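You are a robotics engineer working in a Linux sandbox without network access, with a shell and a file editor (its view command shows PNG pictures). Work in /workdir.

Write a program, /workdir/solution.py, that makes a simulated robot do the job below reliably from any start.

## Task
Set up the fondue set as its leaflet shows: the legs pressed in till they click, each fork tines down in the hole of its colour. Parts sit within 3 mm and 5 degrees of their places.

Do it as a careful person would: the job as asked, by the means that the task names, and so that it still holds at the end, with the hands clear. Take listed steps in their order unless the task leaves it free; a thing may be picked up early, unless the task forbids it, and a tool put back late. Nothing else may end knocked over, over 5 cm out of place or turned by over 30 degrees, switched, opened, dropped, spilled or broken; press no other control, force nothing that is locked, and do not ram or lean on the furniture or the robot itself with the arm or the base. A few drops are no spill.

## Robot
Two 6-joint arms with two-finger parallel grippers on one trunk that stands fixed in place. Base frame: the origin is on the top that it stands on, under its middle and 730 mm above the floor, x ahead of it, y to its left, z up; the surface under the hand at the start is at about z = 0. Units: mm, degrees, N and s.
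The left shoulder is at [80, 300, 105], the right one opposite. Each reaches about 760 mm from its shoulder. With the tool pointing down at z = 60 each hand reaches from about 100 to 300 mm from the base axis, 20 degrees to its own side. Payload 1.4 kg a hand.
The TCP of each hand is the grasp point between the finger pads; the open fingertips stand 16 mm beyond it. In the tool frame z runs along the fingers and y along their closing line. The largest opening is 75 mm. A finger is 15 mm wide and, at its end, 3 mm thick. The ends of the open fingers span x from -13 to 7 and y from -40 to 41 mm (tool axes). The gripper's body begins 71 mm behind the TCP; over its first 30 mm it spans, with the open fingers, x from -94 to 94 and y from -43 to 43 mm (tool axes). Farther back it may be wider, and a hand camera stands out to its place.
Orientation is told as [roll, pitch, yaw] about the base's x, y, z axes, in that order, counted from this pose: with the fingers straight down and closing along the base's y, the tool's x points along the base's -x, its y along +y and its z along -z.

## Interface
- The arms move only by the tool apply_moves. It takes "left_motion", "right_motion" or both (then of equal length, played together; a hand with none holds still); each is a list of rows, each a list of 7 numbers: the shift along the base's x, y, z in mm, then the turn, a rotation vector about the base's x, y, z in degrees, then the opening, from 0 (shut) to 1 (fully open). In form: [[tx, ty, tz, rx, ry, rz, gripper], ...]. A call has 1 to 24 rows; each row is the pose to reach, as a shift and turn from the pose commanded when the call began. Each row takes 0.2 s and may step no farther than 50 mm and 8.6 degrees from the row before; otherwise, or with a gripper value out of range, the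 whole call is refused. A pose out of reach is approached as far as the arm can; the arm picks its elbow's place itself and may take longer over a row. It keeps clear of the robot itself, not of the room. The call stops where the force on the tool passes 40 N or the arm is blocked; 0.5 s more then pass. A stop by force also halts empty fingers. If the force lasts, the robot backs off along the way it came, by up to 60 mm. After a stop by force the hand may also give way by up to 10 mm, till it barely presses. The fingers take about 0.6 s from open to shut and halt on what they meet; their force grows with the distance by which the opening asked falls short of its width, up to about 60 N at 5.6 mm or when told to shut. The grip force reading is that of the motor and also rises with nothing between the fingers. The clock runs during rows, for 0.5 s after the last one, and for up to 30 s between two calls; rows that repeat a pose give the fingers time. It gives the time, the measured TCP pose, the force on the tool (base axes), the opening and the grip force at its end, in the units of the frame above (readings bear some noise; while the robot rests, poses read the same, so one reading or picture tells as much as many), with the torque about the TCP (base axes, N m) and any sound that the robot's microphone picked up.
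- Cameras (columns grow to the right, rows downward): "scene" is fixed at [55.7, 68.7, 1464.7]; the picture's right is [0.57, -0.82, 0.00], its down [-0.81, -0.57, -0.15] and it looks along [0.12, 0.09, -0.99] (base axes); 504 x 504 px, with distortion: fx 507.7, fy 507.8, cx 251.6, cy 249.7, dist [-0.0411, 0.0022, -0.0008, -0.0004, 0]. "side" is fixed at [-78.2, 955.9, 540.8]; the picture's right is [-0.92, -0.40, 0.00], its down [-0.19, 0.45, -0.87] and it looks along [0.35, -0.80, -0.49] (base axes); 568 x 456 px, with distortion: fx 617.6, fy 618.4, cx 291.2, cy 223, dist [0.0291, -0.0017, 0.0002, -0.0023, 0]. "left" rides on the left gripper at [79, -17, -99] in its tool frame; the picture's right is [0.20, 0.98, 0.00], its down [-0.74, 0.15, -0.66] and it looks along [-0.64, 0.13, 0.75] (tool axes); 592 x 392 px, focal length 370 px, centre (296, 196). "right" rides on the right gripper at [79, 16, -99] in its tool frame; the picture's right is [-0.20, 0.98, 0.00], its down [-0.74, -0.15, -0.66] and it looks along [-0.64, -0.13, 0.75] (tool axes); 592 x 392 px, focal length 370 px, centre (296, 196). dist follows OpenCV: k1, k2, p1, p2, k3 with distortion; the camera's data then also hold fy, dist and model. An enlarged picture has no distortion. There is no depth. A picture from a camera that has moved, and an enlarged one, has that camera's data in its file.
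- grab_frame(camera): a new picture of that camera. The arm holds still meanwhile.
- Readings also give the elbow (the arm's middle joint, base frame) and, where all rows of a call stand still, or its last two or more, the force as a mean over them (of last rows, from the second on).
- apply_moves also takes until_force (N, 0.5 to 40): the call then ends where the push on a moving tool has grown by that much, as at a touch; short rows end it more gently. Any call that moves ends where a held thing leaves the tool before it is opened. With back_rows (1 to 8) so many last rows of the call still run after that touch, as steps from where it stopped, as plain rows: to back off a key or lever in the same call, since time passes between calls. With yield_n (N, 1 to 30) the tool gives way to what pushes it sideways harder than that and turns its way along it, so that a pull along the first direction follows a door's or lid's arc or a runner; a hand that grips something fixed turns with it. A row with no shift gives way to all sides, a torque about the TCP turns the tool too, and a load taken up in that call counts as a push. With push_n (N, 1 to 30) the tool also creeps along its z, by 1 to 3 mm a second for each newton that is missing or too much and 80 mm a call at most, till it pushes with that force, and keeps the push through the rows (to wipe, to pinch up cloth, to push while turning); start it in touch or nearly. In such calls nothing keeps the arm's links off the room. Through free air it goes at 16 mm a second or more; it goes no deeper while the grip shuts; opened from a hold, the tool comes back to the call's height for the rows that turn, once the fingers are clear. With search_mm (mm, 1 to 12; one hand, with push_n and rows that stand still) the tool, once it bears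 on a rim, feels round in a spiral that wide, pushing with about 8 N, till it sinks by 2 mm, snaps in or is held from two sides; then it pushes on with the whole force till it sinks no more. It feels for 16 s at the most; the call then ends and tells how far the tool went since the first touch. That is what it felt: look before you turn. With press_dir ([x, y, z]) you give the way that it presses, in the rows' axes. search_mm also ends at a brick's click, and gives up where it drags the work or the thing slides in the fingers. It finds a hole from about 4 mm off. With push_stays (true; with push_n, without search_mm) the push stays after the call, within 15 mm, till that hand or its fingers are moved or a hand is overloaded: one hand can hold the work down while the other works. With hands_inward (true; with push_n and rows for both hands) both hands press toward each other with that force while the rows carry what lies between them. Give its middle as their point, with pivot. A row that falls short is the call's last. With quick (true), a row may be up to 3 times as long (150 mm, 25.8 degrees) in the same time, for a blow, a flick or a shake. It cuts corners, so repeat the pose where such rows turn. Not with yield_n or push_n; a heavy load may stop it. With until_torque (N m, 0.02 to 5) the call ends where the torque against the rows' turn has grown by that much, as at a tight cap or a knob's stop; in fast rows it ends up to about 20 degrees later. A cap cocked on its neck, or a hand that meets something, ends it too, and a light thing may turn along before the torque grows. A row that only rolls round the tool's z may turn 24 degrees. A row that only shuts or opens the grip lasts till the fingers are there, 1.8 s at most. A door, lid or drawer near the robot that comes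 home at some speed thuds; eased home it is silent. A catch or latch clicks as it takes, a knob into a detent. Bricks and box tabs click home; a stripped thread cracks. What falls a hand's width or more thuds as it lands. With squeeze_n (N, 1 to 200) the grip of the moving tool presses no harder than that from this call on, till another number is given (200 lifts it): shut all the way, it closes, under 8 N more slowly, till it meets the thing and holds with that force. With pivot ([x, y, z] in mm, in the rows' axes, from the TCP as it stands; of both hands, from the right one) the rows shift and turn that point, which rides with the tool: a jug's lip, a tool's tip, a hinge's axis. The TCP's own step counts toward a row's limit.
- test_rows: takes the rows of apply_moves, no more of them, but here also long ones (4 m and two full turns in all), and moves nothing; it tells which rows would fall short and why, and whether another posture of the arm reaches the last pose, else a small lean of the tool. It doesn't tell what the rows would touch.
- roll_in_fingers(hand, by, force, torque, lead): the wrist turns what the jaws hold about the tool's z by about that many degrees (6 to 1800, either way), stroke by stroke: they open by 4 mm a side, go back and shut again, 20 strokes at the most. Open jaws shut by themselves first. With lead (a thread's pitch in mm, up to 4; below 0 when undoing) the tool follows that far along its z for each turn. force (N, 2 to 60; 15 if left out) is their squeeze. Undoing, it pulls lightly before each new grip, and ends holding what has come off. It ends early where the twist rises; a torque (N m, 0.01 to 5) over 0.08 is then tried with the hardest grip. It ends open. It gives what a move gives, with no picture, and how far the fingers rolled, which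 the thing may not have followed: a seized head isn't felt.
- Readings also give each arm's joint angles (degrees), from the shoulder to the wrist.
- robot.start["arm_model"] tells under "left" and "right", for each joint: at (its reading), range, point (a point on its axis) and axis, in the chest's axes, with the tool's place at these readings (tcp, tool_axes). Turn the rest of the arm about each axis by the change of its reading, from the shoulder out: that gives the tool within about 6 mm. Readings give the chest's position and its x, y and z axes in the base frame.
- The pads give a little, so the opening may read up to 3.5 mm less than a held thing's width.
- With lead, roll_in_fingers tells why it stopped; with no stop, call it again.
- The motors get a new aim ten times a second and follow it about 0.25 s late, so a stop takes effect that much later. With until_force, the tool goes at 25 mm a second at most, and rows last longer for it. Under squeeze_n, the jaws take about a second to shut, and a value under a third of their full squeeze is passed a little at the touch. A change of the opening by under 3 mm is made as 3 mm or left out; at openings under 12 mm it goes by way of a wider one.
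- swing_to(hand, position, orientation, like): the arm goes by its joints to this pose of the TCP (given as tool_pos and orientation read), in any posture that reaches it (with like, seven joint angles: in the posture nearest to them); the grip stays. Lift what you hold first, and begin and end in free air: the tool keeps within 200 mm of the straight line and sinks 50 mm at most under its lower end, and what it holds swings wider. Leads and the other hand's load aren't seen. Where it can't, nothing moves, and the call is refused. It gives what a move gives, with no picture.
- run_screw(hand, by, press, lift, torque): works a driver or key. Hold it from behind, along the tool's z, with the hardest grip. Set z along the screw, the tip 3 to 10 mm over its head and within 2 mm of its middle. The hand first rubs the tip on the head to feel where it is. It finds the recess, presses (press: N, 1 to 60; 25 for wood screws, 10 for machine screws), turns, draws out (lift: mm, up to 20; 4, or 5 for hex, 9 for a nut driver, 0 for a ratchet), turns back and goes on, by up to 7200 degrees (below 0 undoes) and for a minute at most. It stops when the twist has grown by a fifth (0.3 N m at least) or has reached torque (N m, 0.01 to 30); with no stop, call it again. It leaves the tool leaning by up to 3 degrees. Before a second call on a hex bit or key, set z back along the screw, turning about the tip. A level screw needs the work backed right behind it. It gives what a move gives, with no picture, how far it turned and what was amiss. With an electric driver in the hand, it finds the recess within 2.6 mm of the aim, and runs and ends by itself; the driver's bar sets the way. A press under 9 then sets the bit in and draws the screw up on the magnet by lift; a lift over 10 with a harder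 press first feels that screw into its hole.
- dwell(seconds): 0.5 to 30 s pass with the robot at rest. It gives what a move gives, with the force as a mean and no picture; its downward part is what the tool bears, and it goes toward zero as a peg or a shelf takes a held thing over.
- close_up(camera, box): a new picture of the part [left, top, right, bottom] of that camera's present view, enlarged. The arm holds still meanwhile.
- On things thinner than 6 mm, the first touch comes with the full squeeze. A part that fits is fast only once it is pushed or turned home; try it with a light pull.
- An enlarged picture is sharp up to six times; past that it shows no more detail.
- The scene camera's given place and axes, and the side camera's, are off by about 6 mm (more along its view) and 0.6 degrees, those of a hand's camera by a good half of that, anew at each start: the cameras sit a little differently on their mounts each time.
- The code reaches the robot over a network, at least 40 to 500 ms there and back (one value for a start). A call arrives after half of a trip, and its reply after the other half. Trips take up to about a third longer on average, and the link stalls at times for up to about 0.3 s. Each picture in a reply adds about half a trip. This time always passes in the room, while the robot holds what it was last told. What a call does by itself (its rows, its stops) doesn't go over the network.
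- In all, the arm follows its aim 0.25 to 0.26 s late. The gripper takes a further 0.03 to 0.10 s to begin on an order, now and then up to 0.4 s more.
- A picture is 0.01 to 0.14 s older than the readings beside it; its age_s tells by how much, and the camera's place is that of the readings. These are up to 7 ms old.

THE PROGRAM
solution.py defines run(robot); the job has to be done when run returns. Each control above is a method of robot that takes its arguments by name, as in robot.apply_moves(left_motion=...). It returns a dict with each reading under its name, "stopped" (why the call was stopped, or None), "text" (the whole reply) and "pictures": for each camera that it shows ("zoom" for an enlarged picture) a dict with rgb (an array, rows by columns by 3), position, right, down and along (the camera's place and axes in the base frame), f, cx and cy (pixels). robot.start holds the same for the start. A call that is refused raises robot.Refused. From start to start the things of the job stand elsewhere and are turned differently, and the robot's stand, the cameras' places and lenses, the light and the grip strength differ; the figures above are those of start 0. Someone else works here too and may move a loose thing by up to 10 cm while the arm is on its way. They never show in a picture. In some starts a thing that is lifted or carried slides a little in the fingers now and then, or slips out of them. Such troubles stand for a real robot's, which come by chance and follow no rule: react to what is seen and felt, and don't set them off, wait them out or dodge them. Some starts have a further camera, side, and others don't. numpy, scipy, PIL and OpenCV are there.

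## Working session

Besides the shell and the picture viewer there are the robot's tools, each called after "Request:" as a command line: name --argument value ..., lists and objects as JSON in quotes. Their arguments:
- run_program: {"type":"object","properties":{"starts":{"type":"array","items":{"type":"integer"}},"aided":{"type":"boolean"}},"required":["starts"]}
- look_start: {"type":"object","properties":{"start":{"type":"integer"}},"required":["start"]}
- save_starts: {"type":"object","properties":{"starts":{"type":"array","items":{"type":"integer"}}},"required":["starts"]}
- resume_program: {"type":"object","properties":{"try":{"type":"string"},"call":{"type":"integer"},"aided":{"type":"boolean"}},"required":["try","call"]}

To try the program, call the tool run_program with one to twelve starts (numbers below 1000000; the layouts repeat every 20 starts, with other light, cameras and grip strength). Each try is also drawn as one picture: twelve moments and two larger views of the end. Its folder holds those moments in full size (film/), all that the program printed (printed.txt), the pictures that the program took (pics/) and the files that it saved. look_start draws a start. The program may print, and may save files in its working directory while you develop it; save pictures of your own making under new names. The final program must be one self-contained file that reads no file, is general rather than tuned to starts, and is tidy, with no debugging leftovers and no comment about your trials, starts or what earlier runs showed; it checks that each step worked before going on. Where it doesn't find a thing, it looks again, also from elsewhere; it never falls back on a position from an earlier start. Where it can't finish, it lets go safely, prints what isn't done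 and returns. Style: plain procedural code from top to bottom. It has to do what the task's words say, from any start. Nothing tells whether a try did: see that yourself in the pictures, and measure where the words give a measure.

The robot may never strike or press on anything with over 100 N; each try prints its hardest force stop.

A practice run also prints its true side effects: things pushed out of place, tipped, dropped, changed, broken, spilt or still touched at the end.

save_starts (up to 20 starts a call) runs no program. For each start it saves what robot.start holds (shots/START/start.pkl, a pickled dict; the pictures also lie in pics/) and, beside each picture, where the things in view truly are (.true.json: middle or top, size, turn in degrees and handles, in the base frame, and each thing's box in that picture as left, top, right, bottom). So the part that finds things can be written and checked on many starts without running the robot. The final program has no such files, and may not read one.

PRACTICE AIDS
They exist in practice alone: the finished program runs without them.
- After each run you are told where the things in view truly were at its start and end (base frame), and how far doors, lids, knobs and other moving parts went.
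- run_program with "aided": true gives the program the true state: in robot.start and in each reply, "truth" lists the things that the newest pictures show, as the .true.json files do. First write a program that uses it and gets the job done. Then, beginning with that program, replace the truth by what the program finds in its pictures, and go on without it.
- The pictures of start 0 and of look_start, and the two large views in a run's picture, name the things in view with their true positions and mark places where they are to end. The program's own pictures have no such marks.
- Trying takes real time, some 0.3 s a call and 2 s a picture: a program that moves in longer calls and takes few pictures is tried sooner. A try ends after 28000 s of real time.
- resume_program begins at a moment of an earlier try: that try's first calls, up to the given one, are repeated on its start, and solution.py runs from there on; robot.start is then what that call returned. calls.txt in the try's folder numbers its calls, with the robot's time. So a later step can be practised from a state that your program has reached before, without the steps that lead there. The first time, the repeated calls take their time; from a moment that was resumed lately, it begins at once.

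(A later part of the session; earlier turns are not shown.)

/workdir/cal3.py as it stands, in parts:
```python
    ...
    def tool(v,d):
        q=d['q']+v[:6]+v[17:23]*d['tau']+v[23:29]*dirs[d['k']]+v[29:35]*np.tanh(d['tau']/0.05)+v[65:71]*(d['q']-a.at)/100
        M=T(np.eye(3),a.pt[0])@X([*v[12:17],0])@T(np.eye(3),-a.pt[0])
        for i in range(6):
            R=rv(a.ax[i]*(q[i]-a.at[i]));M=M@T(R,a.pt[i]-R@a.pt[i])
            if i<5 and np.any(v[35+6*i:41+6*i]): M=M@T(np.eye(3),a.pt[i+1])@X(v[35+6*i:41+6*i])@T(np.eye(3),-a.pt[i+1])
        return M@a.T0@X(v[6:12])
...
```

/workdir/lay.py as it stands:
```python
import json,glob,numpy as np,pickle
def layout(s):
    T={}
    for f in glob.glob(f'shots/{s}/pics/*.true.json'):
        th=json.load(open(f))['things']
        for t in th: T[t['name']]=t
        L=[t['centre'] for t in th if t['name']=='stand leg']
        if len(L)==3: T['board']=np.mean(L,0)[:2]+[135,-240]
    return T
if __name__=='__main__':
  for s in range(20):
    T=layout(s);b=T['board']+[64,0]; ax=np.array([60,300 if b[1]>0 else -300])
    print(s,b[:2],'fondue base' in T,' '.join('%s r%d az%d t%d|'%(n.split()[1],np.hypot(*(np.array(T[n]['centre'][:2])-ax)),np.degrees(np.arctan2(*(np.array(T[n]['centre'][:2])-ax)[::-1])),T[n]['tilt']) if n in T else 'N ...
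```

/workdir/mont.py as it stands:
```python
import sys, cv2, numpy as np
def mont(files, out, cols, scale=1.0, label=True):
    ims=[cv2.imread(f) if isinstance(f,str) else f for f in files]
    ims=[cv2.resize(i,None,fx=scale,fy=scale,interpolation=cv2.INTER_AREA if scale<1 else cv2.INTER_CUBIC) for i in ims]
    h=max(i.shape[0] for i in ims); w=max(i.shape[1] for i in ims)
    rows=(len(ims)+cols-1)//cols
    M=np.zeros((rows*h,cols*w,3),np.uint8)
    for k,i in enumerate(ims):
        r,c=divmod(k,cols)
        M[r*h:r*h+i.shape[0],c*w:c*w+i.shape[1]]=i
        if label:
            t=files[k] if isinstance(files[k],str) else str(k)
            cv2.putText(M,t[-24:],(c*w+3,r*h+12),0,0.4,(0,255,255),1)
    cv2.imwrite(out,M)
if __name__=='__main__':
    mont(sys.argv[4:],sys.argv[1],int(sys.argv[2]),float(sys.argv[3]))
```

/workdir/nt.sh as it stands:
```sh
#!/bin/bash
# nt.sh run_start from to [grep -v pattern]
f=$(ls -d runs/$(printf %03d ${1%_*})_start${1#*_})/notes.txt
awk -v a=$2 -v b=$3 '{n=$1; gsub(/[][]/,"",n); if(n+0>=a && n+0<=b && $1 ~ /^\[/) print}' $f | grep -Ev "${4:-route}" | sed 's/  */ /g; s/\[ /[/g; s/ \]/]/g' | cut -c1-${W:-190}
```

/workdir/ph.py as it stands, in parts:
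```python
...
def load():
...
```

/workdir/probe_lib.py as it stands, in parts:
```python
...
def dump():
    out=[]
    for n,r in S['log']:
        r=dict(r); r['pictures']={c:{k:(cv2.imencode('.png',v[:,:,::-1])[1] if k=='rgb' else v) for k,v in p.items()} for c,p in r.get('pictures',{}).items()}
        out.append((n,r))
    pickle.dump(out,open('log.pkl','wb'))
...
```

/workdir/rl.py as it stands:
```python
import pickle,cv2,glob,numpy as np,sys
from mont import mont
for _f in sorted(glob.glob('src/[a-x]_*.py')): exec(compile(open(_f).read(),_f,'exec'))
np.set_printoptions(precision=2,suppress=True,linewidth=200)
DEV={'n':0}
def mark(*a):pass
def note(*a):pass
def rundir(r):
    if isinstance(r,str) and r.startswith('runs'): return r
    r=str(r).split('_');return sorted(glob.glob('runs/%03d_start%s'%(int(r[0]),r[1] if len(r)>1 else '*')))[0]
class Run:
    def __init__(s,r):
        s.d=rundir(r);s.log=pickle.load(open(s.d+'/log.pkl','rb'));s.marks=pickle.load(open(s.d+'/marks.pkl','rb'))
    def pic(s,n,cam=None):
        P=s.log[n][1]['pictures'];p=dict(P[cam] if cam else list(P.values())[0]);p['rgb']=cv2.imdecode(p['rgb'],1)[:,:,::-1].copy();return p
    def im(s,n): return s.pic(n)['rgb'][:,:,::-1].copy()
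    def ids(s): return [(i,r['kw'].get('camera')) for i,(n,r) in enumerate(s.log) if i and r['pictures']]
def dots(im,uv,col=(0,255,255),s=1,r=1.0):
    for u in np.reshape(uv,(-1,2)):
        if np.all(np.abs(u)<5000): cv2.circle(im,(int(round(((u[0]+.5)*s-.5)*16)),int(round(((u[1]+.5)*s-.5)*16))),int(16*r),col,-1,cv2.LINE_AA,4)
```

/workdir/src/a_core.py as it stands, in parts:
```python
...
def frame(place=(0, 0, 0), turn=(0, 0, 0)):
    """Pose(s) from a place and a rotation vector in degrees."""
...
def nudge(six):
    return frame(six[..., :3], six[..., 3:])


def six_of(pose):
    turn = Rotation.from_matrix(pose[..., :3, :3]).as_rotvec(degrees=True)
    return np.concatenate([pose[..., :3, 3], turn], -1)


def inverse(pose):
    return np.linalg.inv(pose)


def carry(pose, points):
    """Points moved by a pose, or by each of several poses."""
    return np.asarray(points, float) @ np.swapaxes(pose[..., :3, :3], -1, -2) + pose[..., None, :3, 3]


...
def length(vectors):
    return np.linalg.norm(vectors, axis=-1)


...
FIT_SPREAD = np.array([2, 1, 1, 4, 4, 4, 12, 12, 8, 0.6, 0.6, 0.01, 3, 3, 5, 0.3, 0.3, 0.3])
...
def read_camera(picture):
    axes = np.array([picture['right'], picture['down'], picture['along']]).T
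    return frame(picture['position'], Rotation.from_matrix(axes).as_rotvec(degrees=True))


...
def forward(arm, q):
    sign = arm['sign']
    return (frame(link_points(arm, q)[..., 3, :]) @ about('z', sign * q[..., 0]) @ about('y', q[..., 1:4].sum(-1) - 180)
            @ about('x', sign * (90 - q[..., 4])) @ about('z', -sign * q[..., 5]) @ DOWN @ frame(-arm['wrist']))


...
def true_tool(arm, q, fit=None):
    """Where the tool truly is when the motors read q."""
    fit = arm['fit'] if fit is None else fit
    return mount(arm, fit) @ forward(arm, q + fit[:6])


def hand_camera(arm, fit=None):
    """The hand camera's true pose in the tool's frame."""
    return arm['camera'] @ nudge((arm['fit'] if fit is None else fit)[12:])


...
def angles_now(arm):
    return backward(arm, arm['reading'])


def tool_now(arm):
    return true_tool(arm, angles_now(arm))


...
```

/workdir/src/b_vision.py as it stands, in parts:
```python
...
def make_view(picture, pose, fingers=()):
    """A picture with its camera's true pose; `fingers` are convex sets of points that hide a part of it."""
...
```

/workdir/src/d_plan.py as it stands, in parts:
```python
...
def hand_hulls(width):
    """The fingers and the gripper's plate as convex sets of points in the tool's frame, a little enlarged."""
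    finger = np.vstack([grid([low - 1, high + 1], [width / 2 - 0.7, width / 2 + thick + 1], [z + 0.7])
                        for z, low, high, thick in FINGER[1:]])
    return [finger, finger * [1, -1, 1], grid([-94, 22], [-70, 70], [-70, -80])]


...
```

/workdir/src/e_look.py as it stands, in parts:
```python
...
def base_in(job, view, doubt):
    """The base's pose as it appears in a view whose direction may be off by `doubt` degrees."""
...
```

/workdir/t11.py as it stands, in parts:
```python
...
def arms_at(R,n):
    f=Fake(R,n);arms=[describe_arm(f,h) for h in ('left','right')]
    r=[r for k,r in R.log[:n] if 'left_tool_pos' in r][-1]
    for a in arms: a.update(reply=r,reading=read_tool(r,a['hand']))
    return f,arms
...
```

```bash
cd /workdir && W=260 ./nt.sh 22_112 12 23 'leads|viewpoints' | tail -16; head -5 slides.py; for r in 18 19 20 21; do timeout 100 python3 slides.py $r; done 2>&1 | cut -c1-150 | head -40
```

```text
[13] play right 23 47.30 at [262.7 -300.1 210.6] lag [1.37 -0.25 0.62] F [-1.3, -0.2, -1.3] w 75.00 0.00 
[13] route 495.81 ends [62.84 65.36] tried 0 0 0.30
[14] play right 18 51.60 at [290.1 140.3 139.2] lag [1.2 -0.41 -0.63] F [0.3, 0.4, 1.4] w 75.00 0.10 
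[15] calibrate right [62. 25. 76. 41. 91. 1.] 0.58 [5.12 33.04 35.05 7.2 0.55 -1.25]
[15] route 130.07 ends [64.63 68.] tried 0 0 0.30
[16] play right 23 57.80 at [364.6 195. 212.] lag [-1.06 0.39 -0.3] F [-5.6, -6.1, -3.2] w 75.00 0.10 
[17] calibrate right [46. 54. 24. 71. 57. 105.] 0.97 [9.2 27.87 38.25 5.38 -0.86 -0.57]
[17] route 44.66 ends [68. 68.] tried 0 0 0.30
[18] play right 9 61.60 at [347.52 161.8 191.42] lag [0.67 0.69 1.04] F [4.9, 4.4, 1.8] w 75.00 0.10 
[19] calibrate right [44. 27. 82. 20. 50. 109.] 0.98 [-24.6 -22.21 -48.97 -3.63 3.77 -0.28]
[19] route 175.63 ends [68. 63.75] tried 0 0 0.30
[20] play right 24 68.70 at [290.52 109.02 106.33] lag [-0.86 0.13 0.93] F [-2.7, -8.6, -2.2] w 75.00 0.10 
[21] play right 17 72.60 at [275.02 117.97 139.56] lag [-0.62 -0.99 -1.3] F [1.6, 5.1, 1.4] w 75.00 0.00 
[22] calibrate right [74. 58. 29. 75. 116. -89.] 0.15 [-5.78 -31.95 -33.89 -9.12 -3.07 2.92]
[22] route 89.48 ends [63.37 33.14] tried 0 0 0.30
[23] play right 12 75.60 at [275.67 145.01 137.2] lag [12.6 -50.9 -7.49] F [0.0, 4.4, 1.4] w 75.00 0.10 stops so far: 1, the hardest at 40 N | stopped in row 9 (right hand): the force on the tool passed its limit at 40 N (the readings are from after the stop);
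# slides.py run [v]: where held parts truly sat in the fingers (aided runs)
from rl import *
from lay import layout
import re
for d in sorted(glob.glob('runs/%03d_start%s'%(int(sys.argv[1].split('_')[0]),(sys.argv[1]+'_*').split('_')[1]))):
57
   fuel tin@80 80:[0 0 0] t18 82:[-3 0 0] t1 84:[-3 0 0] t1
   burner lid@108 108:[0 0 0] t0 110:[-3 0 0] t1 112:[-3 0 0] t0
   pot ring@209 209:[0 0 0] t0 211:[-2 1 -1] t0 213:[-2 4 -1] t0
   fondue fork@283 283:[0 0 0] t90 286:[3 1 -1] t1 288:[2 0 0] t1
   fondue fork@437 437:[0 0 0] t90 440:[3 0 -1] t1 442:[3 1 -2] t1
61
   fuel tin@87 87:[0 0 0] t0 90:[3 -1 1] t1 92:[3 -2 0] t1
   burner lid@122 122:[0 0 0] t0 125:[2 -3 0] t0 127:[1 -3 0] t0
63
   stand leg@194 194:[0 0 0] t0 197:[1 3 -2] t0
   fondue fork@450 450:[0 0 0] t88 453:[-4 2 4] t5 455:[-4 2 3] t5
67
   burner cup@52 52:[0 0 0] t0 54:[1 -2 -2] t1 56:[1 -3 -2] t1
   stand leg@135 135:[0 0 0] t0 138:[-2 3 1] t0
   stand leg@183 183:[0 0 0] t1 186:[-3 3 1] t0
   fondue fork@277 277:[0 0 0] t90 280:[0 0 -3] t1 282:[0 0 -3] t1
   fondue fork@389 389:[0 0 0] t90 392:[1 -1 -4] t1 394:[0 -1 -4] t0
   fondue fork@448 448:[0 0 0] t90 451:[0 -1 -4] t0 453:[-1 0 -3] t0
68
   stand leg@197 197:[0 0 0] t0 200:[-3 0 -1] t0
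   pot ring@221 221:[0 0 0] t1 223:[-2 -4 -1] t0 225:[-3 -4 -1] t0
   fondue fork@466 466:[0 0 0] t90 469:[-2 -2 -3] t1 471:[-1 -1 -4] t1
69
   stand leg@195 195:[0 0 0] t0 198:[-3 -2 -1] t0
   fondue pot@246 246:[0 0 0] t5 248:[-1 -1 -1] t3 250:[-2 -3 -2] t2
70
   stand leg@254 254:[0 0 0] t0 257:[-2 3 -3] t1
   fondue pot@306 306:[0 0 0] t5 308:[0 3 -1] t2 310:[-1 3 -1] t1
   fondue fork@604 604:[0 0 0] t90 607:[1 1 -2] t2 609:[1 1 -3] t2
72
   fuel tin@91 91:[0 0 0] t0 93:[-3 -1 0] t0 95:[-4 -1 1] t0
   burner lid@119 119:[0 0 0] t0 121:[-1 -3 -1] t0 123:[-1 -3 0] t0
   pot ring@221 221:[0 0 0] t0 223:[-2 1 0] t0 225:[-3 2 -1] t0
   fondue pot@249 249:[0 0 0] t4 251:[-1 4 -2] t3 253:[-1 3 -2] t1
   fondue fork@387 387:[0 0 0] t90 390:[3 0 -1] t1 392:[3 0 -1] t1
73
   fondue fork@450 450:[0 0 0] t90 453:[2 2 -3] t1 455:[2 1 -2] t1
74
   burner lid@122 122:[0 0 0] t14 124:[-2 -1 0] t1 126:[-3 0 0] t1
```

```bash
cd /workdir && python3 show.py 22_112 2 0.8 15 17 19 22 >/dev/null; ls runs/022_start112/film | head -20; W=200 ./nt.sh 22_112 0 12 'leads|viewpoints'; for s in 104 109 110; do grep -E "calibrate right|\] fit" runs/022_start$s/notes.txt | head -4 | sed 's/  */ /g' | cut -c1-170; done
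```

```text
00_0s.png
01_5s.png
02_5s.png
03_11s.png
04_47s.png
05_47s.png
06_58s.png
07_58s.png
08_69s.png
09_76s.png
10_76s.png
11_76s.png
[1] play left 24 5.50 at [25.6 498.6 210.1] lag [0.61 0.14 0.02] F [-0.3, 2.1, 2.1] w 75.00 0.00 
[2] play right 24 10.80 at [24.8 -498. 210.3] lag [-0.19 0.06 0.32] F [0.1, -1.4, 1.4] w 75.00 0.10 
[12] base at 1.01 [378.32 312.06 0. 0. 0. -0.85]
[12] route 416.81 ends [63.27 62.84] tried 40.00 70.00 0.00
[15] calibrate right [62. 26. 75. 41. 91. 2.] 0.43 [-9.8 17.58 27.71 5.08 0.02 -1.23]
[17] calibrate right [45. 51. 31. 67. 57. 91.] 0.98 [-6.88 17.61 21.16 1.94 -0.1 -1.33]
[19] calibrate right [ 45. 26. 83. 22. 53. 110.] 0.97 [ 0.58 -0.68 -0.22 0.13 -0.08 -0.25]
[22] calibrate right [ 76. 48. 47. 51. 124. -102.] 1.00 [-0.76 3.34 4.68 0.7 -0.38 0.02]
[15] calibrate right [61. 30. 68. 44. 91. 1.] 0.83 [-16.08 -6.02 -4.13 -1.36 -0.07 0.58]
[17] calibrate right [46. 54. 24. 71. 58. 77.] 1.00 [-3.55 -1.63 -1.81 0.55 0.04 0.38]
[19] calibrate right [ 42. 23. 109. -12. 50. 110.] 0.97 [ 2.7 1.86 -0.28 -0.05 0.08 -0.38]
[19] fit [-0.33 0.11 0.75 -2.04 -0.55 1. 14.03 -0.8 3.43 -0.41 -0.32 -0. 0.5 -0.43 -1.93 -0.12 0.17 0.14] [0.64 1.04 0.58]
[15] calibrate right [62. 29. 70. 43. 91. 1.] 0.83 [ -4.21 -17. -10.77 -2.05 1. 0.03]
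[17] calibrate right [46. 57. 18. 76. 57. 76.] 1.00 [0.36 1.05 0.24 0.55 0.44 0.28]
[19] calibrate right [ 42. 24. 108. -11. 48. 110.] 0.98 [ 3.8 2.38 3.49 0.31 -0.23 -0.03]
[19] fit [ 0.24 -0.79 0.6 -1.89 -0.17 0.44 1.77 7.65 -2.16 -0.48 -0.25 0. -2.14 0.61 -1.9 -0.51 0.08 0.13] [0.69 1.83 0.93]
```

View /workdir/v/a.png

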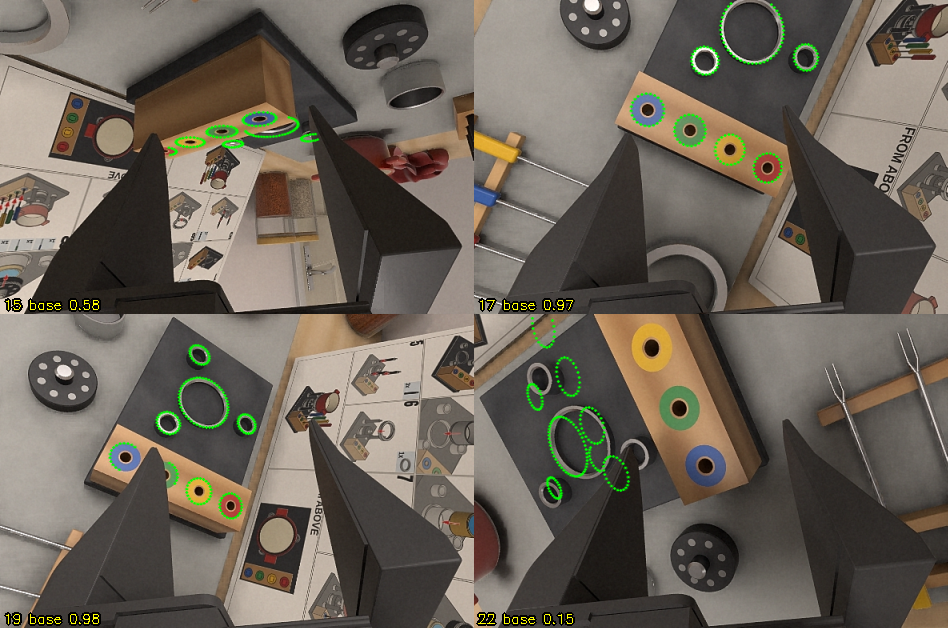

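```bash
cd /workdir && cat > t27.py <<'E'
from t11 import *
R=Run('22_112');f,arms=arms_at(R,3);arm=arms[1]
base=nudge(np.array([378.32,312.06,0,0,0,-0.85]))
job=dict(base=base,arms=arms,things={},stands=[])
floor = np.diag([0.4, 0.4, 0.3, 0.1, 0.1, 0.1]) ** 2
sights=[]
def misses(fit, usual=1e6):
    rows = np.array([weight @ six_of(inverse(job['base']) @ true_tool(arm, q, fit) @ hand_camera(arm, fit) @ seen) for q, seen, weight in sights])
    return np.r_[(rows * (1 + (length(rows)[:, None] / usual) ** 2) ** -0.42).ravel(), fit / FIT_SPREAD]
for n in (15,17,19,22):
    pic=R.pic(n);arm['reading']=read_camera(pic)@inverse(arm['camera']);tool=tool_now(arm)
    r=R.log[n-1][1];print(n,'q',angles_now(arm),r['right_joint angles'],pic.get('age_s'))
    view=dict(make_view(pic,tool@hand_camera(arm),[carry(tool,p) for p in hand_hulls(75)]),hand='right')
    pose,qual,info=base_in(job,view,12);print('  ',qual,six_of(inverse(base)@pose))
    if qual>0.7:
        weight = np.linalg.cholesky(np.linalg.inv(np.linalg.inv(info + np.eye(6) * 0.01) + floor)).T
        sights.append((angles_now(arm),inverse(view['pose'])@pose,weight));s=least_squares(misses,arm['fit']);arm['fit']=s.x;print('  ',s.status,s.nfev,round(s.cost,1),s.x)
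E
python3 t27.py
```

```text
15 q [62.45 25.22 75.97 40.79 90.62  1.21] [62.5, 24.9, 0.0, 76.3, 40.7, 90.7, 1.3] 0.101
   0.5844155844155844 [ 5.37 32.98 34.85  7.12  0.54 -1.34]
17 q [ 45.77  54.18  23.94  71.28  56.56 105.16] [45.7, 53.2, 0.0, 25.8, 70.1, 56.5, 105.1] 0.105
   0.967391304347826 [ 9.2  27.87 38.25  5.38 -0.86 -0.57]
   2 7 1.3 [ 0.3   0.52  0.4   4.39  2.5  -1.9   0.93 -1.89 -2.21 -0.18  0.08  0.   -0.05  0.11  0.87 -0.02 -0.01 -0.02]
19 q [ 43.61  26.66  82.39  20.37  49.8  109.15] [43.6, 26.4, 0.0, 82.7, 20.2, 49.7, 109.1] 0.093
   0.984375 [-24.59 -22.21 -48.97  -3.63   3.77  -0.28]
   2 12 743.4 [   4.05   10.07  -14.7     3.18    7.94    1.09  -32.73 -102.91   36.1    -0.49    2.76    0.     36.3   -41.88   19.82    1.13   -0.56   -1.5 ]
22 q [ 73.87  57.66  29.37  75.43 115.69 -88.83] [74.0, 57.3, 0.0, 30.1, 75.0, 115.9, -88.8] 0.117
   0.15151515151515152 [-13.06 -49.2  -52.53 -11.29   3.32  -1.8 ]
```

```bash
cd /workdir && cat > t28.py <<'E'
from rl import *
from lay import layout
for d in sys.argv[1:]:
    R=Run(d);seat=np.round(layout(int(d.split('_')[1])%20)['board']/10)*10+[60,25];B=frame([*seat,0]);last={}
    for n,k,fs in R.marks:
        if k=='fit' and fs[0][4]=='base_shape' and n<25: last[fs[0][0]]=fs[0]
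    for n,f in last.items():
        pic=R.pic(n);true=B@inverse(f[7])@f[6];print(d,n,'%.2f'%f[5],'cam',read_camera(pic)[:3,3],'true-read',true[:3,3]-read_camera(pic)[:3,3],six_of(inverse(read_camera(pic))@true)[3:],pic['f'])
E
python3 t28.py 22_112 22_104; python3 show.py 22_112 2 1.2 17 19 >/dev/null
```

```text
22_112 15 0.58 cam [216.9  40.4 169.4] true-read [  5.69 -16.78   1.07] [ 5.58  0.39 -5.03] 369.6
22_112 17 0.97 cam [339.6 176.6 336.6] true-read [  0.57   2.79 -23.54] [-4.12 -2.98 -2.41] 369.6
22_112 19 0.98 cam [309.5 113.8 327.5] true-read [ 7.24  6.08 11.12] [-1.76  1.67 -1.93] 369.6
22_112 22 0.15 cam [330.1 133.1 236.9] true-read [ -19.52 -107.31  -32.37] [-0.51 -9.53 -1.77] 369.6
22_104 15 0.43 cam [218.2  42.7 168.6] true-read [10.25 -2.67 -2.89] [ 4.08  0.23 -3.32] 369.6
22_104 17 0.98 cam [315.6 157.4 323.9] true-read [  5.39  -3.77 -15.44] [-0.82 -1.09 -2.03] 369.6
22_104 19 0.97 cam [304.3 122.8 319.4] true-read [  5.66  -0.1  -16.12] [-1.55 -0.89 -1.87] 369.6
22_104 22 1.00 cam [320.1 157.9 275.8] true-read [ 12.35   6.69 -12.87] [-0.24  5.25 -1.11] 369.6
```

View /workdir/v/a.png

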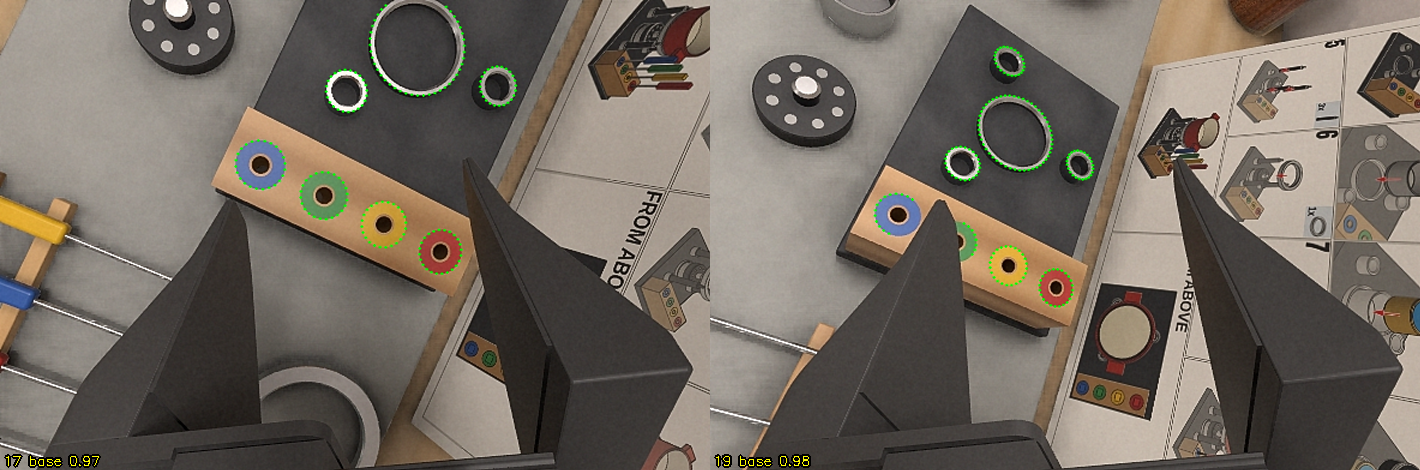

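View /workdir/runs/022_start112/film.png

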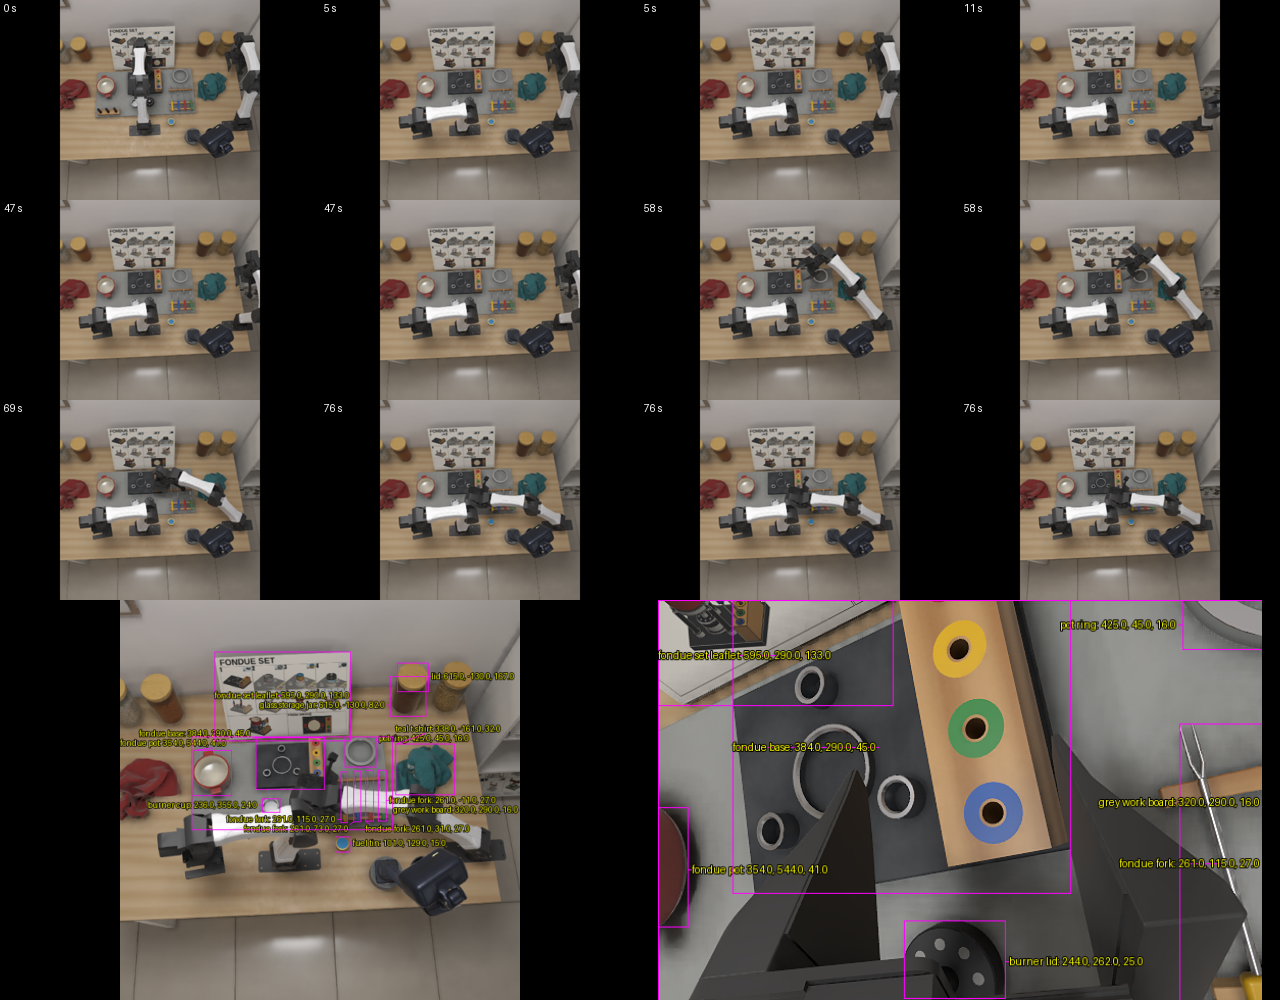

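```bash
cd /workdir && python3 - <<'E'
from rl import *
R=Run('22_112')
for n in (16,18,20,21,23):
    r=R.log[n][1];print(n,r['clock'],r['right_tool_pos'],r['right_orientation'],r['right_joint angles'],r['right_elbow'],r['right_moment'],r.get('heard'),r['text'].split('\n')[0][:200])
print(R.log[18][1]['left_tool_pos'],R.log[18][1]['left_contact_force'],R.log[21][1]['left_contact_force'],R.log[23][1]['left_contact_force'])
E
```

```text
16 57.8 [364.6, 195.0, 212.0] [27.4, 36.3, -40.8] [45.7, 53.2, 0.0, 25.8, 70.1, 56.5, 105.1] [221.1, -134.0, 263.2] [0.1, -0.04, -0.01] None clock: 57.8
18 61.6 [349.5, 168.0, 218.5] [51.0, 39.8, -26.2] [43.6, 26.4, 0.0, 82.7, 20.2, 49.7, 109.1] [160.1, -205.1, 341.1] [0.01, -0.03, -0.01] None clock: 61.6
20 68.7 [321.6, 175.8, 98.5] [-7.1, -29.6, 75.8] [62.2, 45.9, 0.0, 49.1, 54.7, 90.3, -11.7] [158.1, -115.0, 288.9] [0.1, 0.03, 0.02] None clock: 68.7
21 72.6 [318.3, 192.6, 124.0] [-20.0, 24.2, 154.3] [74.0, 57.3, 0.0, 30.1, 75.0, 115.9, -88.8] [126.8, -67.0, 248.1] [0.02, 0.05, -0.01] None clock: 72.6
23 75.6 [324.9, 210.7, 114.6] [-30.0, 41.2, 154.1] [77.0, 48.6, 0.0, 59.9, 42.6, 131.9, -99.8] [109.0, -88.0, 280.0] [-0.09, -0.06, -0.05] None clock: 75.6
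[25.7, 498.3, 210.1] [-0.1, 0.3, -0.7] [-0.6, 0.5, -0.3] [0.6, 0.3, 0.5]
```

```bash
cd /workdir && cat >> t27.py <<'E'
    if n==17: fit17=arm['fit'].copy()
    if n==19: break
q,seen,weight=sights[-1]
for j in range(6):
    def m(x):
        d=np.zeros(6);d[j]=x[0];return six_of(inverse(base)@true_tool(arm,q+d,fit17)@hand_camera(arm,fit17)@seen)*[1,1,1,4,4,4]
    s=least_squares(m,[0.]);print(j,s.x,s.fun)
s=least_squares(lambda d:six_of(inverse(base)@true_tool(arm,q+d,fit17)@hand_camera(arm,fit17)@seen),np.zeros(6));print(s.x)
print(forward(arm,q)[:3,3],arm['reading'][:3,3],R.log[18][1]['right_tool_pos'])
print(np.array(R.log[18][1]['kw']['right_motion']).round(1))
E
python3 t27.py | tail -18
```

```text
   2 12 743.4 [   4.05   10.07  -14.7     3.18    7.94    1.09  -32.73 -102.91   36.1    -0.49    2.76    0.     36.3   -41.88   19.82    1.13   -0.56   -1.5 ]
0 [-0.91] [-15.12 -26.81 -48.97 -14.41  15.2   -4.78]
1 [-5.] [-16.88 -14.47   3.94  -0.41   0.94  -1.09]
2 [-5.48] [-0.02  2.24 -1.46  0.94 -0.42 -1.08]
3 [-7.12] [  5.64   7.83 -17.84   5.59  -5.09  -1.07]
4 [-0.55] [-28.   -20.97 -47.44 -13.47  16.15   0.51]
5 [-4.5] [-17.06 -22.67 -50.09 -14.22  -0.12   8.47]
[-0.27  0.28 -6.62  1.43 -0.36 -0.53]
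[350.13 168.86 218.47] [350.13 168.86 218.47] [349.5, 168.0, 218.5]
[[  1.6   0.9   1.6   1.1  -0.5  -0.1   1. ]
 [  3.9   1.7   4.3   3.3  -1.4  -0.2   1. ]
 [  4.7   1.    6.3   5.5  -2.3  -0.2   1. ]
 [  4.1  -1.1   7.6   7.7  -3.2  -0.2   1. ]
 [  2.1  -4.6   8.3   9.9  -4.2  -0.2   1. ]
 [ -1.3  -9.5   8.2  12.   -5.1  -0.1   1. ]
 [ -6.2 -15.8   7.5  14.2  -6.1   0.    1. ]
 [-12.5 -23.3   6.2  16.3  -7.1   0.2   1. ]
 [-16.1 -27.6   5.4  17.3  -7.6   0.3   1. ]]
```

```bash
cd /workdir && cat > t29.py <<'E'
import glob,re,numpy as np
np.set_printoptions(precision=1,suppress=True,linewidth=200)
tot=0
for d in sorted(glob.glob('runs/0[12]*_start*')):
    if int(d[5:8])<14: continue
    try: L=open(d+'/notes.txt').read().split('\n')
    except Exception: continue
    S=[];prev=None
    for l in L:
        if '] calibrate' in l:
            v=re.findall(r'\[([^\]]*)\]',l);q=np.array(v[1].split(),float);qual=float(l.split(']')[2].split()[0])
            if qual>0.7: S.append((v[0],q,None if prev is None else q-prev,np.array(v[2].split(),float)))
            prev=q
        if '] fit [' in l:
            m=np.array(re.findall(r'\[([^\]]*)\]',l)[-1].split(),float);tot+=len(m)
            if m.max()>6: print(d[5:],m,*S[m.argmax()])
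            S=[];prev=None
print(tot)
E
python3 t29.py | cut -c1-210
```

```text
015_start44 [3.9 1.2 3.  9.3 3.7 6.9] 32 [ 31. -10. 117.  67. 123. -74.] [-36.  17. -29.   3. -36.  31.] [ 4.2  2.   2.   2.9  1.7 -3.2]
016_start0 [0.8 1.5 1.5 4.3 1.  1.3 7.5 2.7] 37 [ -8.  18.  92.  79.  67. 109.] [-15.  75. -63.  50. -16.  -5.] [-3.5 -0.4  0.4 -0.8  0.2  0.3]
016_start21 [2.2 2.3 2.2 6.1 4.1 2.4 1.9 2.4] 32 [ 33. -78. 167.  22. 101. 109.] [ 51. -60.  24.   2.  64.  -3.] [ 2.8 -3.1 -0.6 -0.7  0.4 -0.2]
016_start5 [2.9 1.3 1.1 1.7 5.3 8.1 1.5 4.3] 37 [-17.  15.  97.  79.  69. 112.] [-18.  72. -59.  48. -20.   9.] [-3.9  0.1  0.8  0.2  0.1  0.4]
016_start51 [ 1.1  1.4  1.4 10.9  1.8  1.8  1.4  1.2] 33 [ 36. -76. 163.  24. 107. 112.] [ 53. -59.  23.   1.  65.  12.] [ 1.8 -1.1 -5.1 -0.5  0.7 -0. ]
016_start57 [0.8 1.2 1.6 0.8 2.5 2.7 6.1 1.8] 39 [ -7.  27.  79.  82.  68. 112.] [-15.  52. -52.  48. -19.  12.] [-2.2 -0.1  0.2 -0.5  0.4  0.4]
017_start21 [2.3 2.5 2.3 6.1 3.1 1.9 2.1 1.8] 32 [ 32. -78. 167.  21. 100. 109.] [ 50. -60.  24.   1.  63.  -4.] [ 3.  -3.5 -0.7 -0.6  0.4 -0.3]
017_start44 [1.6 1.8 2.8 8.3 7.1 5.3 2.2 1.7] 32 [   1.  -56.  158.   31.   89. -107.] [-36. -38.  27. -24. -43.  -6.] [-0.3 -1.1 -2.1  0.3  0.7 -0. ]
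017_start5 [1.7 1.4 0.6 2.1 3.  7.  2.2 3.1] 37 [-17.  15.  97.  79.  68. 112.] [-19.  73. -59.  48. -22.   9.] [-3.3 -0.   0.2  0.1  0.3  0.3]
017_start51 [ 1.6  1.2  1.4 11.8  1.4  1.8  1.2  0.7] 33 [ 37. -76. 163.  24. 108. 113.] [ 54. -59.  23.   1.  66.  13.] [ 2.1 -2.2 -4.7 -0.7  0.6 -0.1]
017_start57 [0.5 1.8 0.7 0.6 1.8 2.3 6.1 2.3] 39 [ -7.  27.  80.  81.  67. 112.] [-15.  52. -51.  46. -20.  12.] [-2.2 -0.2  0.4 -0.4  0.2  0.4]
018_start57 [1.9 1.7 1.9 1.2 2.9 2.6 7.4 1.2] 39 [ -7.  27.  79.  81.  67. 112.] [-16.  52. -52.  46. -20.  12.] [-2.8  0.1  0.7 -0.4  0.2  0.4]
018_start67 [1.2 1.9 1.7 1.1 1.7 2.8 9.  1.1] 38 [ 24. -66. 166.  16.  93. 111.] [  3. -90.  89. -66.   5. 223.] [-0.7 -0.4 -3.5  0.4  0.7 -0.2]
018_start68 [0.9 1.6 1.3 8.4 1.4 2.  3.5 0.8] 32 [  -1.  -59.  150.   34.   80. -113.] [-50. -38.   5.  10. -59.   0.] [ 0.1 -3.4 -1.8  0.1  0.5 -0.1]
018_start69 [0.9 0.7 1.6 6.4 1.8 1.4 1.6 2.1] 36 [-17.  15.  96.  78.  65. 114.] [ 22.  42. -50.  41.  27.   6.] [-3.4 -2.   0.7 -0.3  0.2 -0. ]
018_start70 [1.6 3.5 2.3 3.5 3.1 9.  1.8 1.9] 41 [-17.  15.  97.  76.  69. 112.] [-18.  75. -58.  45. -19.   8.] [-4.3 -0.4  0.5 -0.2  0.   0.4]
018_start72 [2.5 3.  1.  5.5 2.  1.5 8.7 2.5] 41 [-18.  16.  93.  79.  68. 106.] [-12.  57. -44.  35. -12.  -2.] [-4.8 -1.1  0.1 -0.8  0.2  0.2]
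019_start73 [2.1 2.2 1.1 6.1 1.1 2.3 4.8 2.4] 30 [  -2.  -52.  149.   34.   79. -112.] [-46. -33.   5.  11. -57.  -9.] [ 0.7  0.8 -3.5 -0.   0.5 -0. ]
019_start75 [2.4 2.  1.5 1.6 3.5 1.2 6.5 1.3] 45 [-16.  19.  91.  82.  68. 107.] [-15.  60. -49.  37. -17. 221.] [-2.9 -0.7  0.5 -0.6  0.2  0.3]
019_start80 [0.9 2.1 1.3 9.  1.9 5.4 3.  0.8] 32 [  13.  -64.  158.   33.   89. -107.] [-38. -42.  26. -21. -43. -10.] [ 0.3 -0.6 -2.9  0.2  0.6 -0. ]
019_start86 [1.3 1.1 2.  1.5 7.1 0.9 1.8 1.8] 34 [ -7.  27.  78.  82.  69. 112.] [-15.  53. -52.  46. -19.  12.] [-3.9 -0.1  0.7 -0.3  0.4  0.4]
020_start85 [1.5 1.1 0.7 1.1 6.1 1.8 2.9 2. ] 35 [-17.  16.  95.  79.  69. 111.] [-12.  48. -50.  49. -16.  -1.] [-2.4 -0.4  0.9 -0.4  0.2  0.4]
021_start100 [1.5 1.8 0.9 2.4 6.7 2.9 2.9 1.2] 35 [ -9.  15.  98.  75.  67. 111.] [-14.  48. -48.  47. -19.  -2.] [-2.2 -0.5  1.  -0.4  0.3  0.3]
021_start103 [2.3 1.1 0.9 5.8 8.3 1.1 3.2 2.2] 34 [-16.  14.  98.  76.  68. 109.] [-21.  73. -59.  46. -23.   7.] [-5.  -0.7  0.5  0.  -0.1  0.4]
021_start104 [1.4 1.9 2.7 8.1 2.9 5.3 1.7 2.7] 32 [   6.  -55.  157.   31.   92. -105.] [-33. -37.  26. -23. -40.  -5.] [-0.5 -1.1 -1.5  0.3  0.5  0.2]
022_start104 [1.9 1.6 2.1 9.  3.3 4.6 1.8 3. ] 36 [   5.  -55.  157.   32.   91. -105.] [-35. -37.  26. -22. -41.  -6.] [-0.5  0.1 -2.1  0.2  0.5  0.3]
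022_start109 [1.  1.3 1.6 5.1 7.1 2.1 1.2 2.1] 37 [-17.  16.  94.  81.  66. 112.] [-21.  74. -62.  49. -24.   8.] [-5.7 -2.1 -2.3 -0.1 -0.2  0.3]
022_start113 [1.7 2.1 1.7 6.2 2.8 1.9 4.3 3. ] 31 [  -3.  -51.  149.   33.   77. -113.] [-48. -33.   4.  10. -59. -10.] [ 0.6 -1.3 -3.  -0.1  0.5 -0.1]
705
```

```bash
cd /workdir && sed -n 16,21p runs/022_start112/calls.txt | cut -c1-150; cp solution.py sol_drop.py; cat > solution.py <<'E'
import pickle
def run(robot):
    out=[]
    for k in range(3):
        out.append(robot.grab_frame(camera='right')['pictures']['right'])
        robot.dwell(seconds=1)
    out.append(robot.grab_frame(camera='scene')['pictures']['scene'])
    pickle.dump(out,open('p.pkl','wb'))
E
```

```text
16 57.8 s apply_moves
17 57.9 s grab_frame
18 61.6 s apply_moves
19 61.7 s grab_frame
20 68.7 s apply_moves
21 72.6 s apply_moves
```

Request:
resume_program --try "022_start112" --call 18 --aided true

```text
start 112: the program ran to its end; ended at 67 s after 7 calls; force stops 0; side effects: none; picture: runs/023_start112/film.png
truly, at the start (base frame, mm): burner cup middle [236.0, 355.0, 24.0], turned -147.0 degrees; fuel tin middle [101.0, 129.0, 15.0], turned 45.0 degrees; burner lid middle [244.0, 262.0, 25.0], turned 0.0 degrees; pot ring middle [425.0, 45.0, 16.0], turned -90.0 degrees; fondue pot middle [354.0, 544.0, 41.0], turned -167.0 degrees; fondue fork middle [261.0, 31.0, 27.0], turned -90.0 degrees; fondue fork middle [261.0, 115.0, 27.0], turned -90.0 degrees; fondue fork middle [261.0, -11.0, 27.0], turned -90.0 degrees; fondue fork middle [261.0, 73.0, 27.0], turned -90.0 degrees; stand leg middle [185.0, 580.0, 60.0], turned -90.0 degrees; stand leg middle [185.0, 530.0, 60.0], turned -90.0 degrees; stand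 leg middle [185.0, 480.0, 60.0], turned -90.0 degrees; fondue base middle [384.0, 290.0, 45.0], turned -90.0 degrees; grey work board middle [320.0, 290.0, 16.0], turned -90.0 degrees; teal t-shirt middle [338.0, -161.0, 32.0], its own corners (two of the hem, then the upper outer ends) [[259.0, -165.0, 1.0], [331.0, -157.0, 1.0], [387.0, -259.0, 1.0], [283.0, -84.0, 1.0]], the middle of its top edge [422.0, -183.0, 5.0], 20% lying open; fondue set leaflet middle [595.0, 290.0, 133.0], turned -90.0 degrees
truly, at the end (base frame, mm): burner cup middle [236.0, 355.0, 24.0], turned -147.0 degrees; fuel tin middle [101.0, 129.0, 15.0], turned 45.0 degrees; burner lid middle [244.0, 262.0, 25.0], turned 0.0 degrees; pot ring middle [425.0, 45.0, 16.0], turned -90.0 degrees; fondue pot middle [354.0, 544.0, 41.0], turned -167.0 degrees; fondue fork middle [261.0, 31.0, 27.0], turned -90.0 degrees; fondue fork middle [261.0, 115.0, 27.0], turned -90.0 degrees; fondue fork middle [261.0, -11.0, 27.0], turned -90.0 degrees; fondue fork middle [261.0, 73.0, 27.0], turned -90.0 degrees; stand leg middle [185.0, 580.0, 60.0], turned -90.0 degrees; fondue base middle [384.0, 290.0, 45.0], turned -90.0 degrees; grey work board middle [320.0, 290.0, 16.0], turned -90.0 degrees; fondue set leaflet middle [595.0, 290.0, 133.0], turned -90.0 degrees; teal t-shirt middle [338.0, -161.0, 32.0], its own corners (two of the hem, then the upper outer ends) [[259.0, -165.0, 1.0], [331.0, -157.0, 1.0], [387.0, -259.0, 1.0], [283.0, -84.0, 1.0]], the middle of its top edge [422.0, -183.0, 5.0], 20% lying open; lid middle [615.0, -130.0, 167.0], turned -90.0 degrees; glass storage jar middle [615.0, -130.0, 82.0], turned -90.0 degrees
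```

```bash
cd /workdir && python3 - <<'E'
from rl import *
R=Run('22_112');P=pickle.load(open('runs/023_start112/p.pkl','rb'));a=R.pic(19)
for p in P[:3]:
    print(p['position'],p.get('age_s'),cv2.phaseCorrelate(a['rgb'][:200].mean(2),p['rgb'][:200].mean(2)))
mont([x['rgb'][:,:,::-1].copy() for x in (a,P[0],P[2])]+[cv2.resize(P[3]['rgb'][50:250,50:352,::-1],(592,392),interpolation=cv2.INTER_CUBIC)],'v/a.png',2,0.7,False)
E
```

```text
[309.6 113.7 327.5] 0.117 ((-1.574855309851614, 0.810212827769675), 0.9475615294577079)
[309.  113.6 325.6] 0.113 ((34.755654844577236, -18.60726748027065), 0.20035733829900643)
[309.  113.5 325.5] 0.123 ((34.90504723780481, -18.754819095091875), 0.19546609416656474)
```

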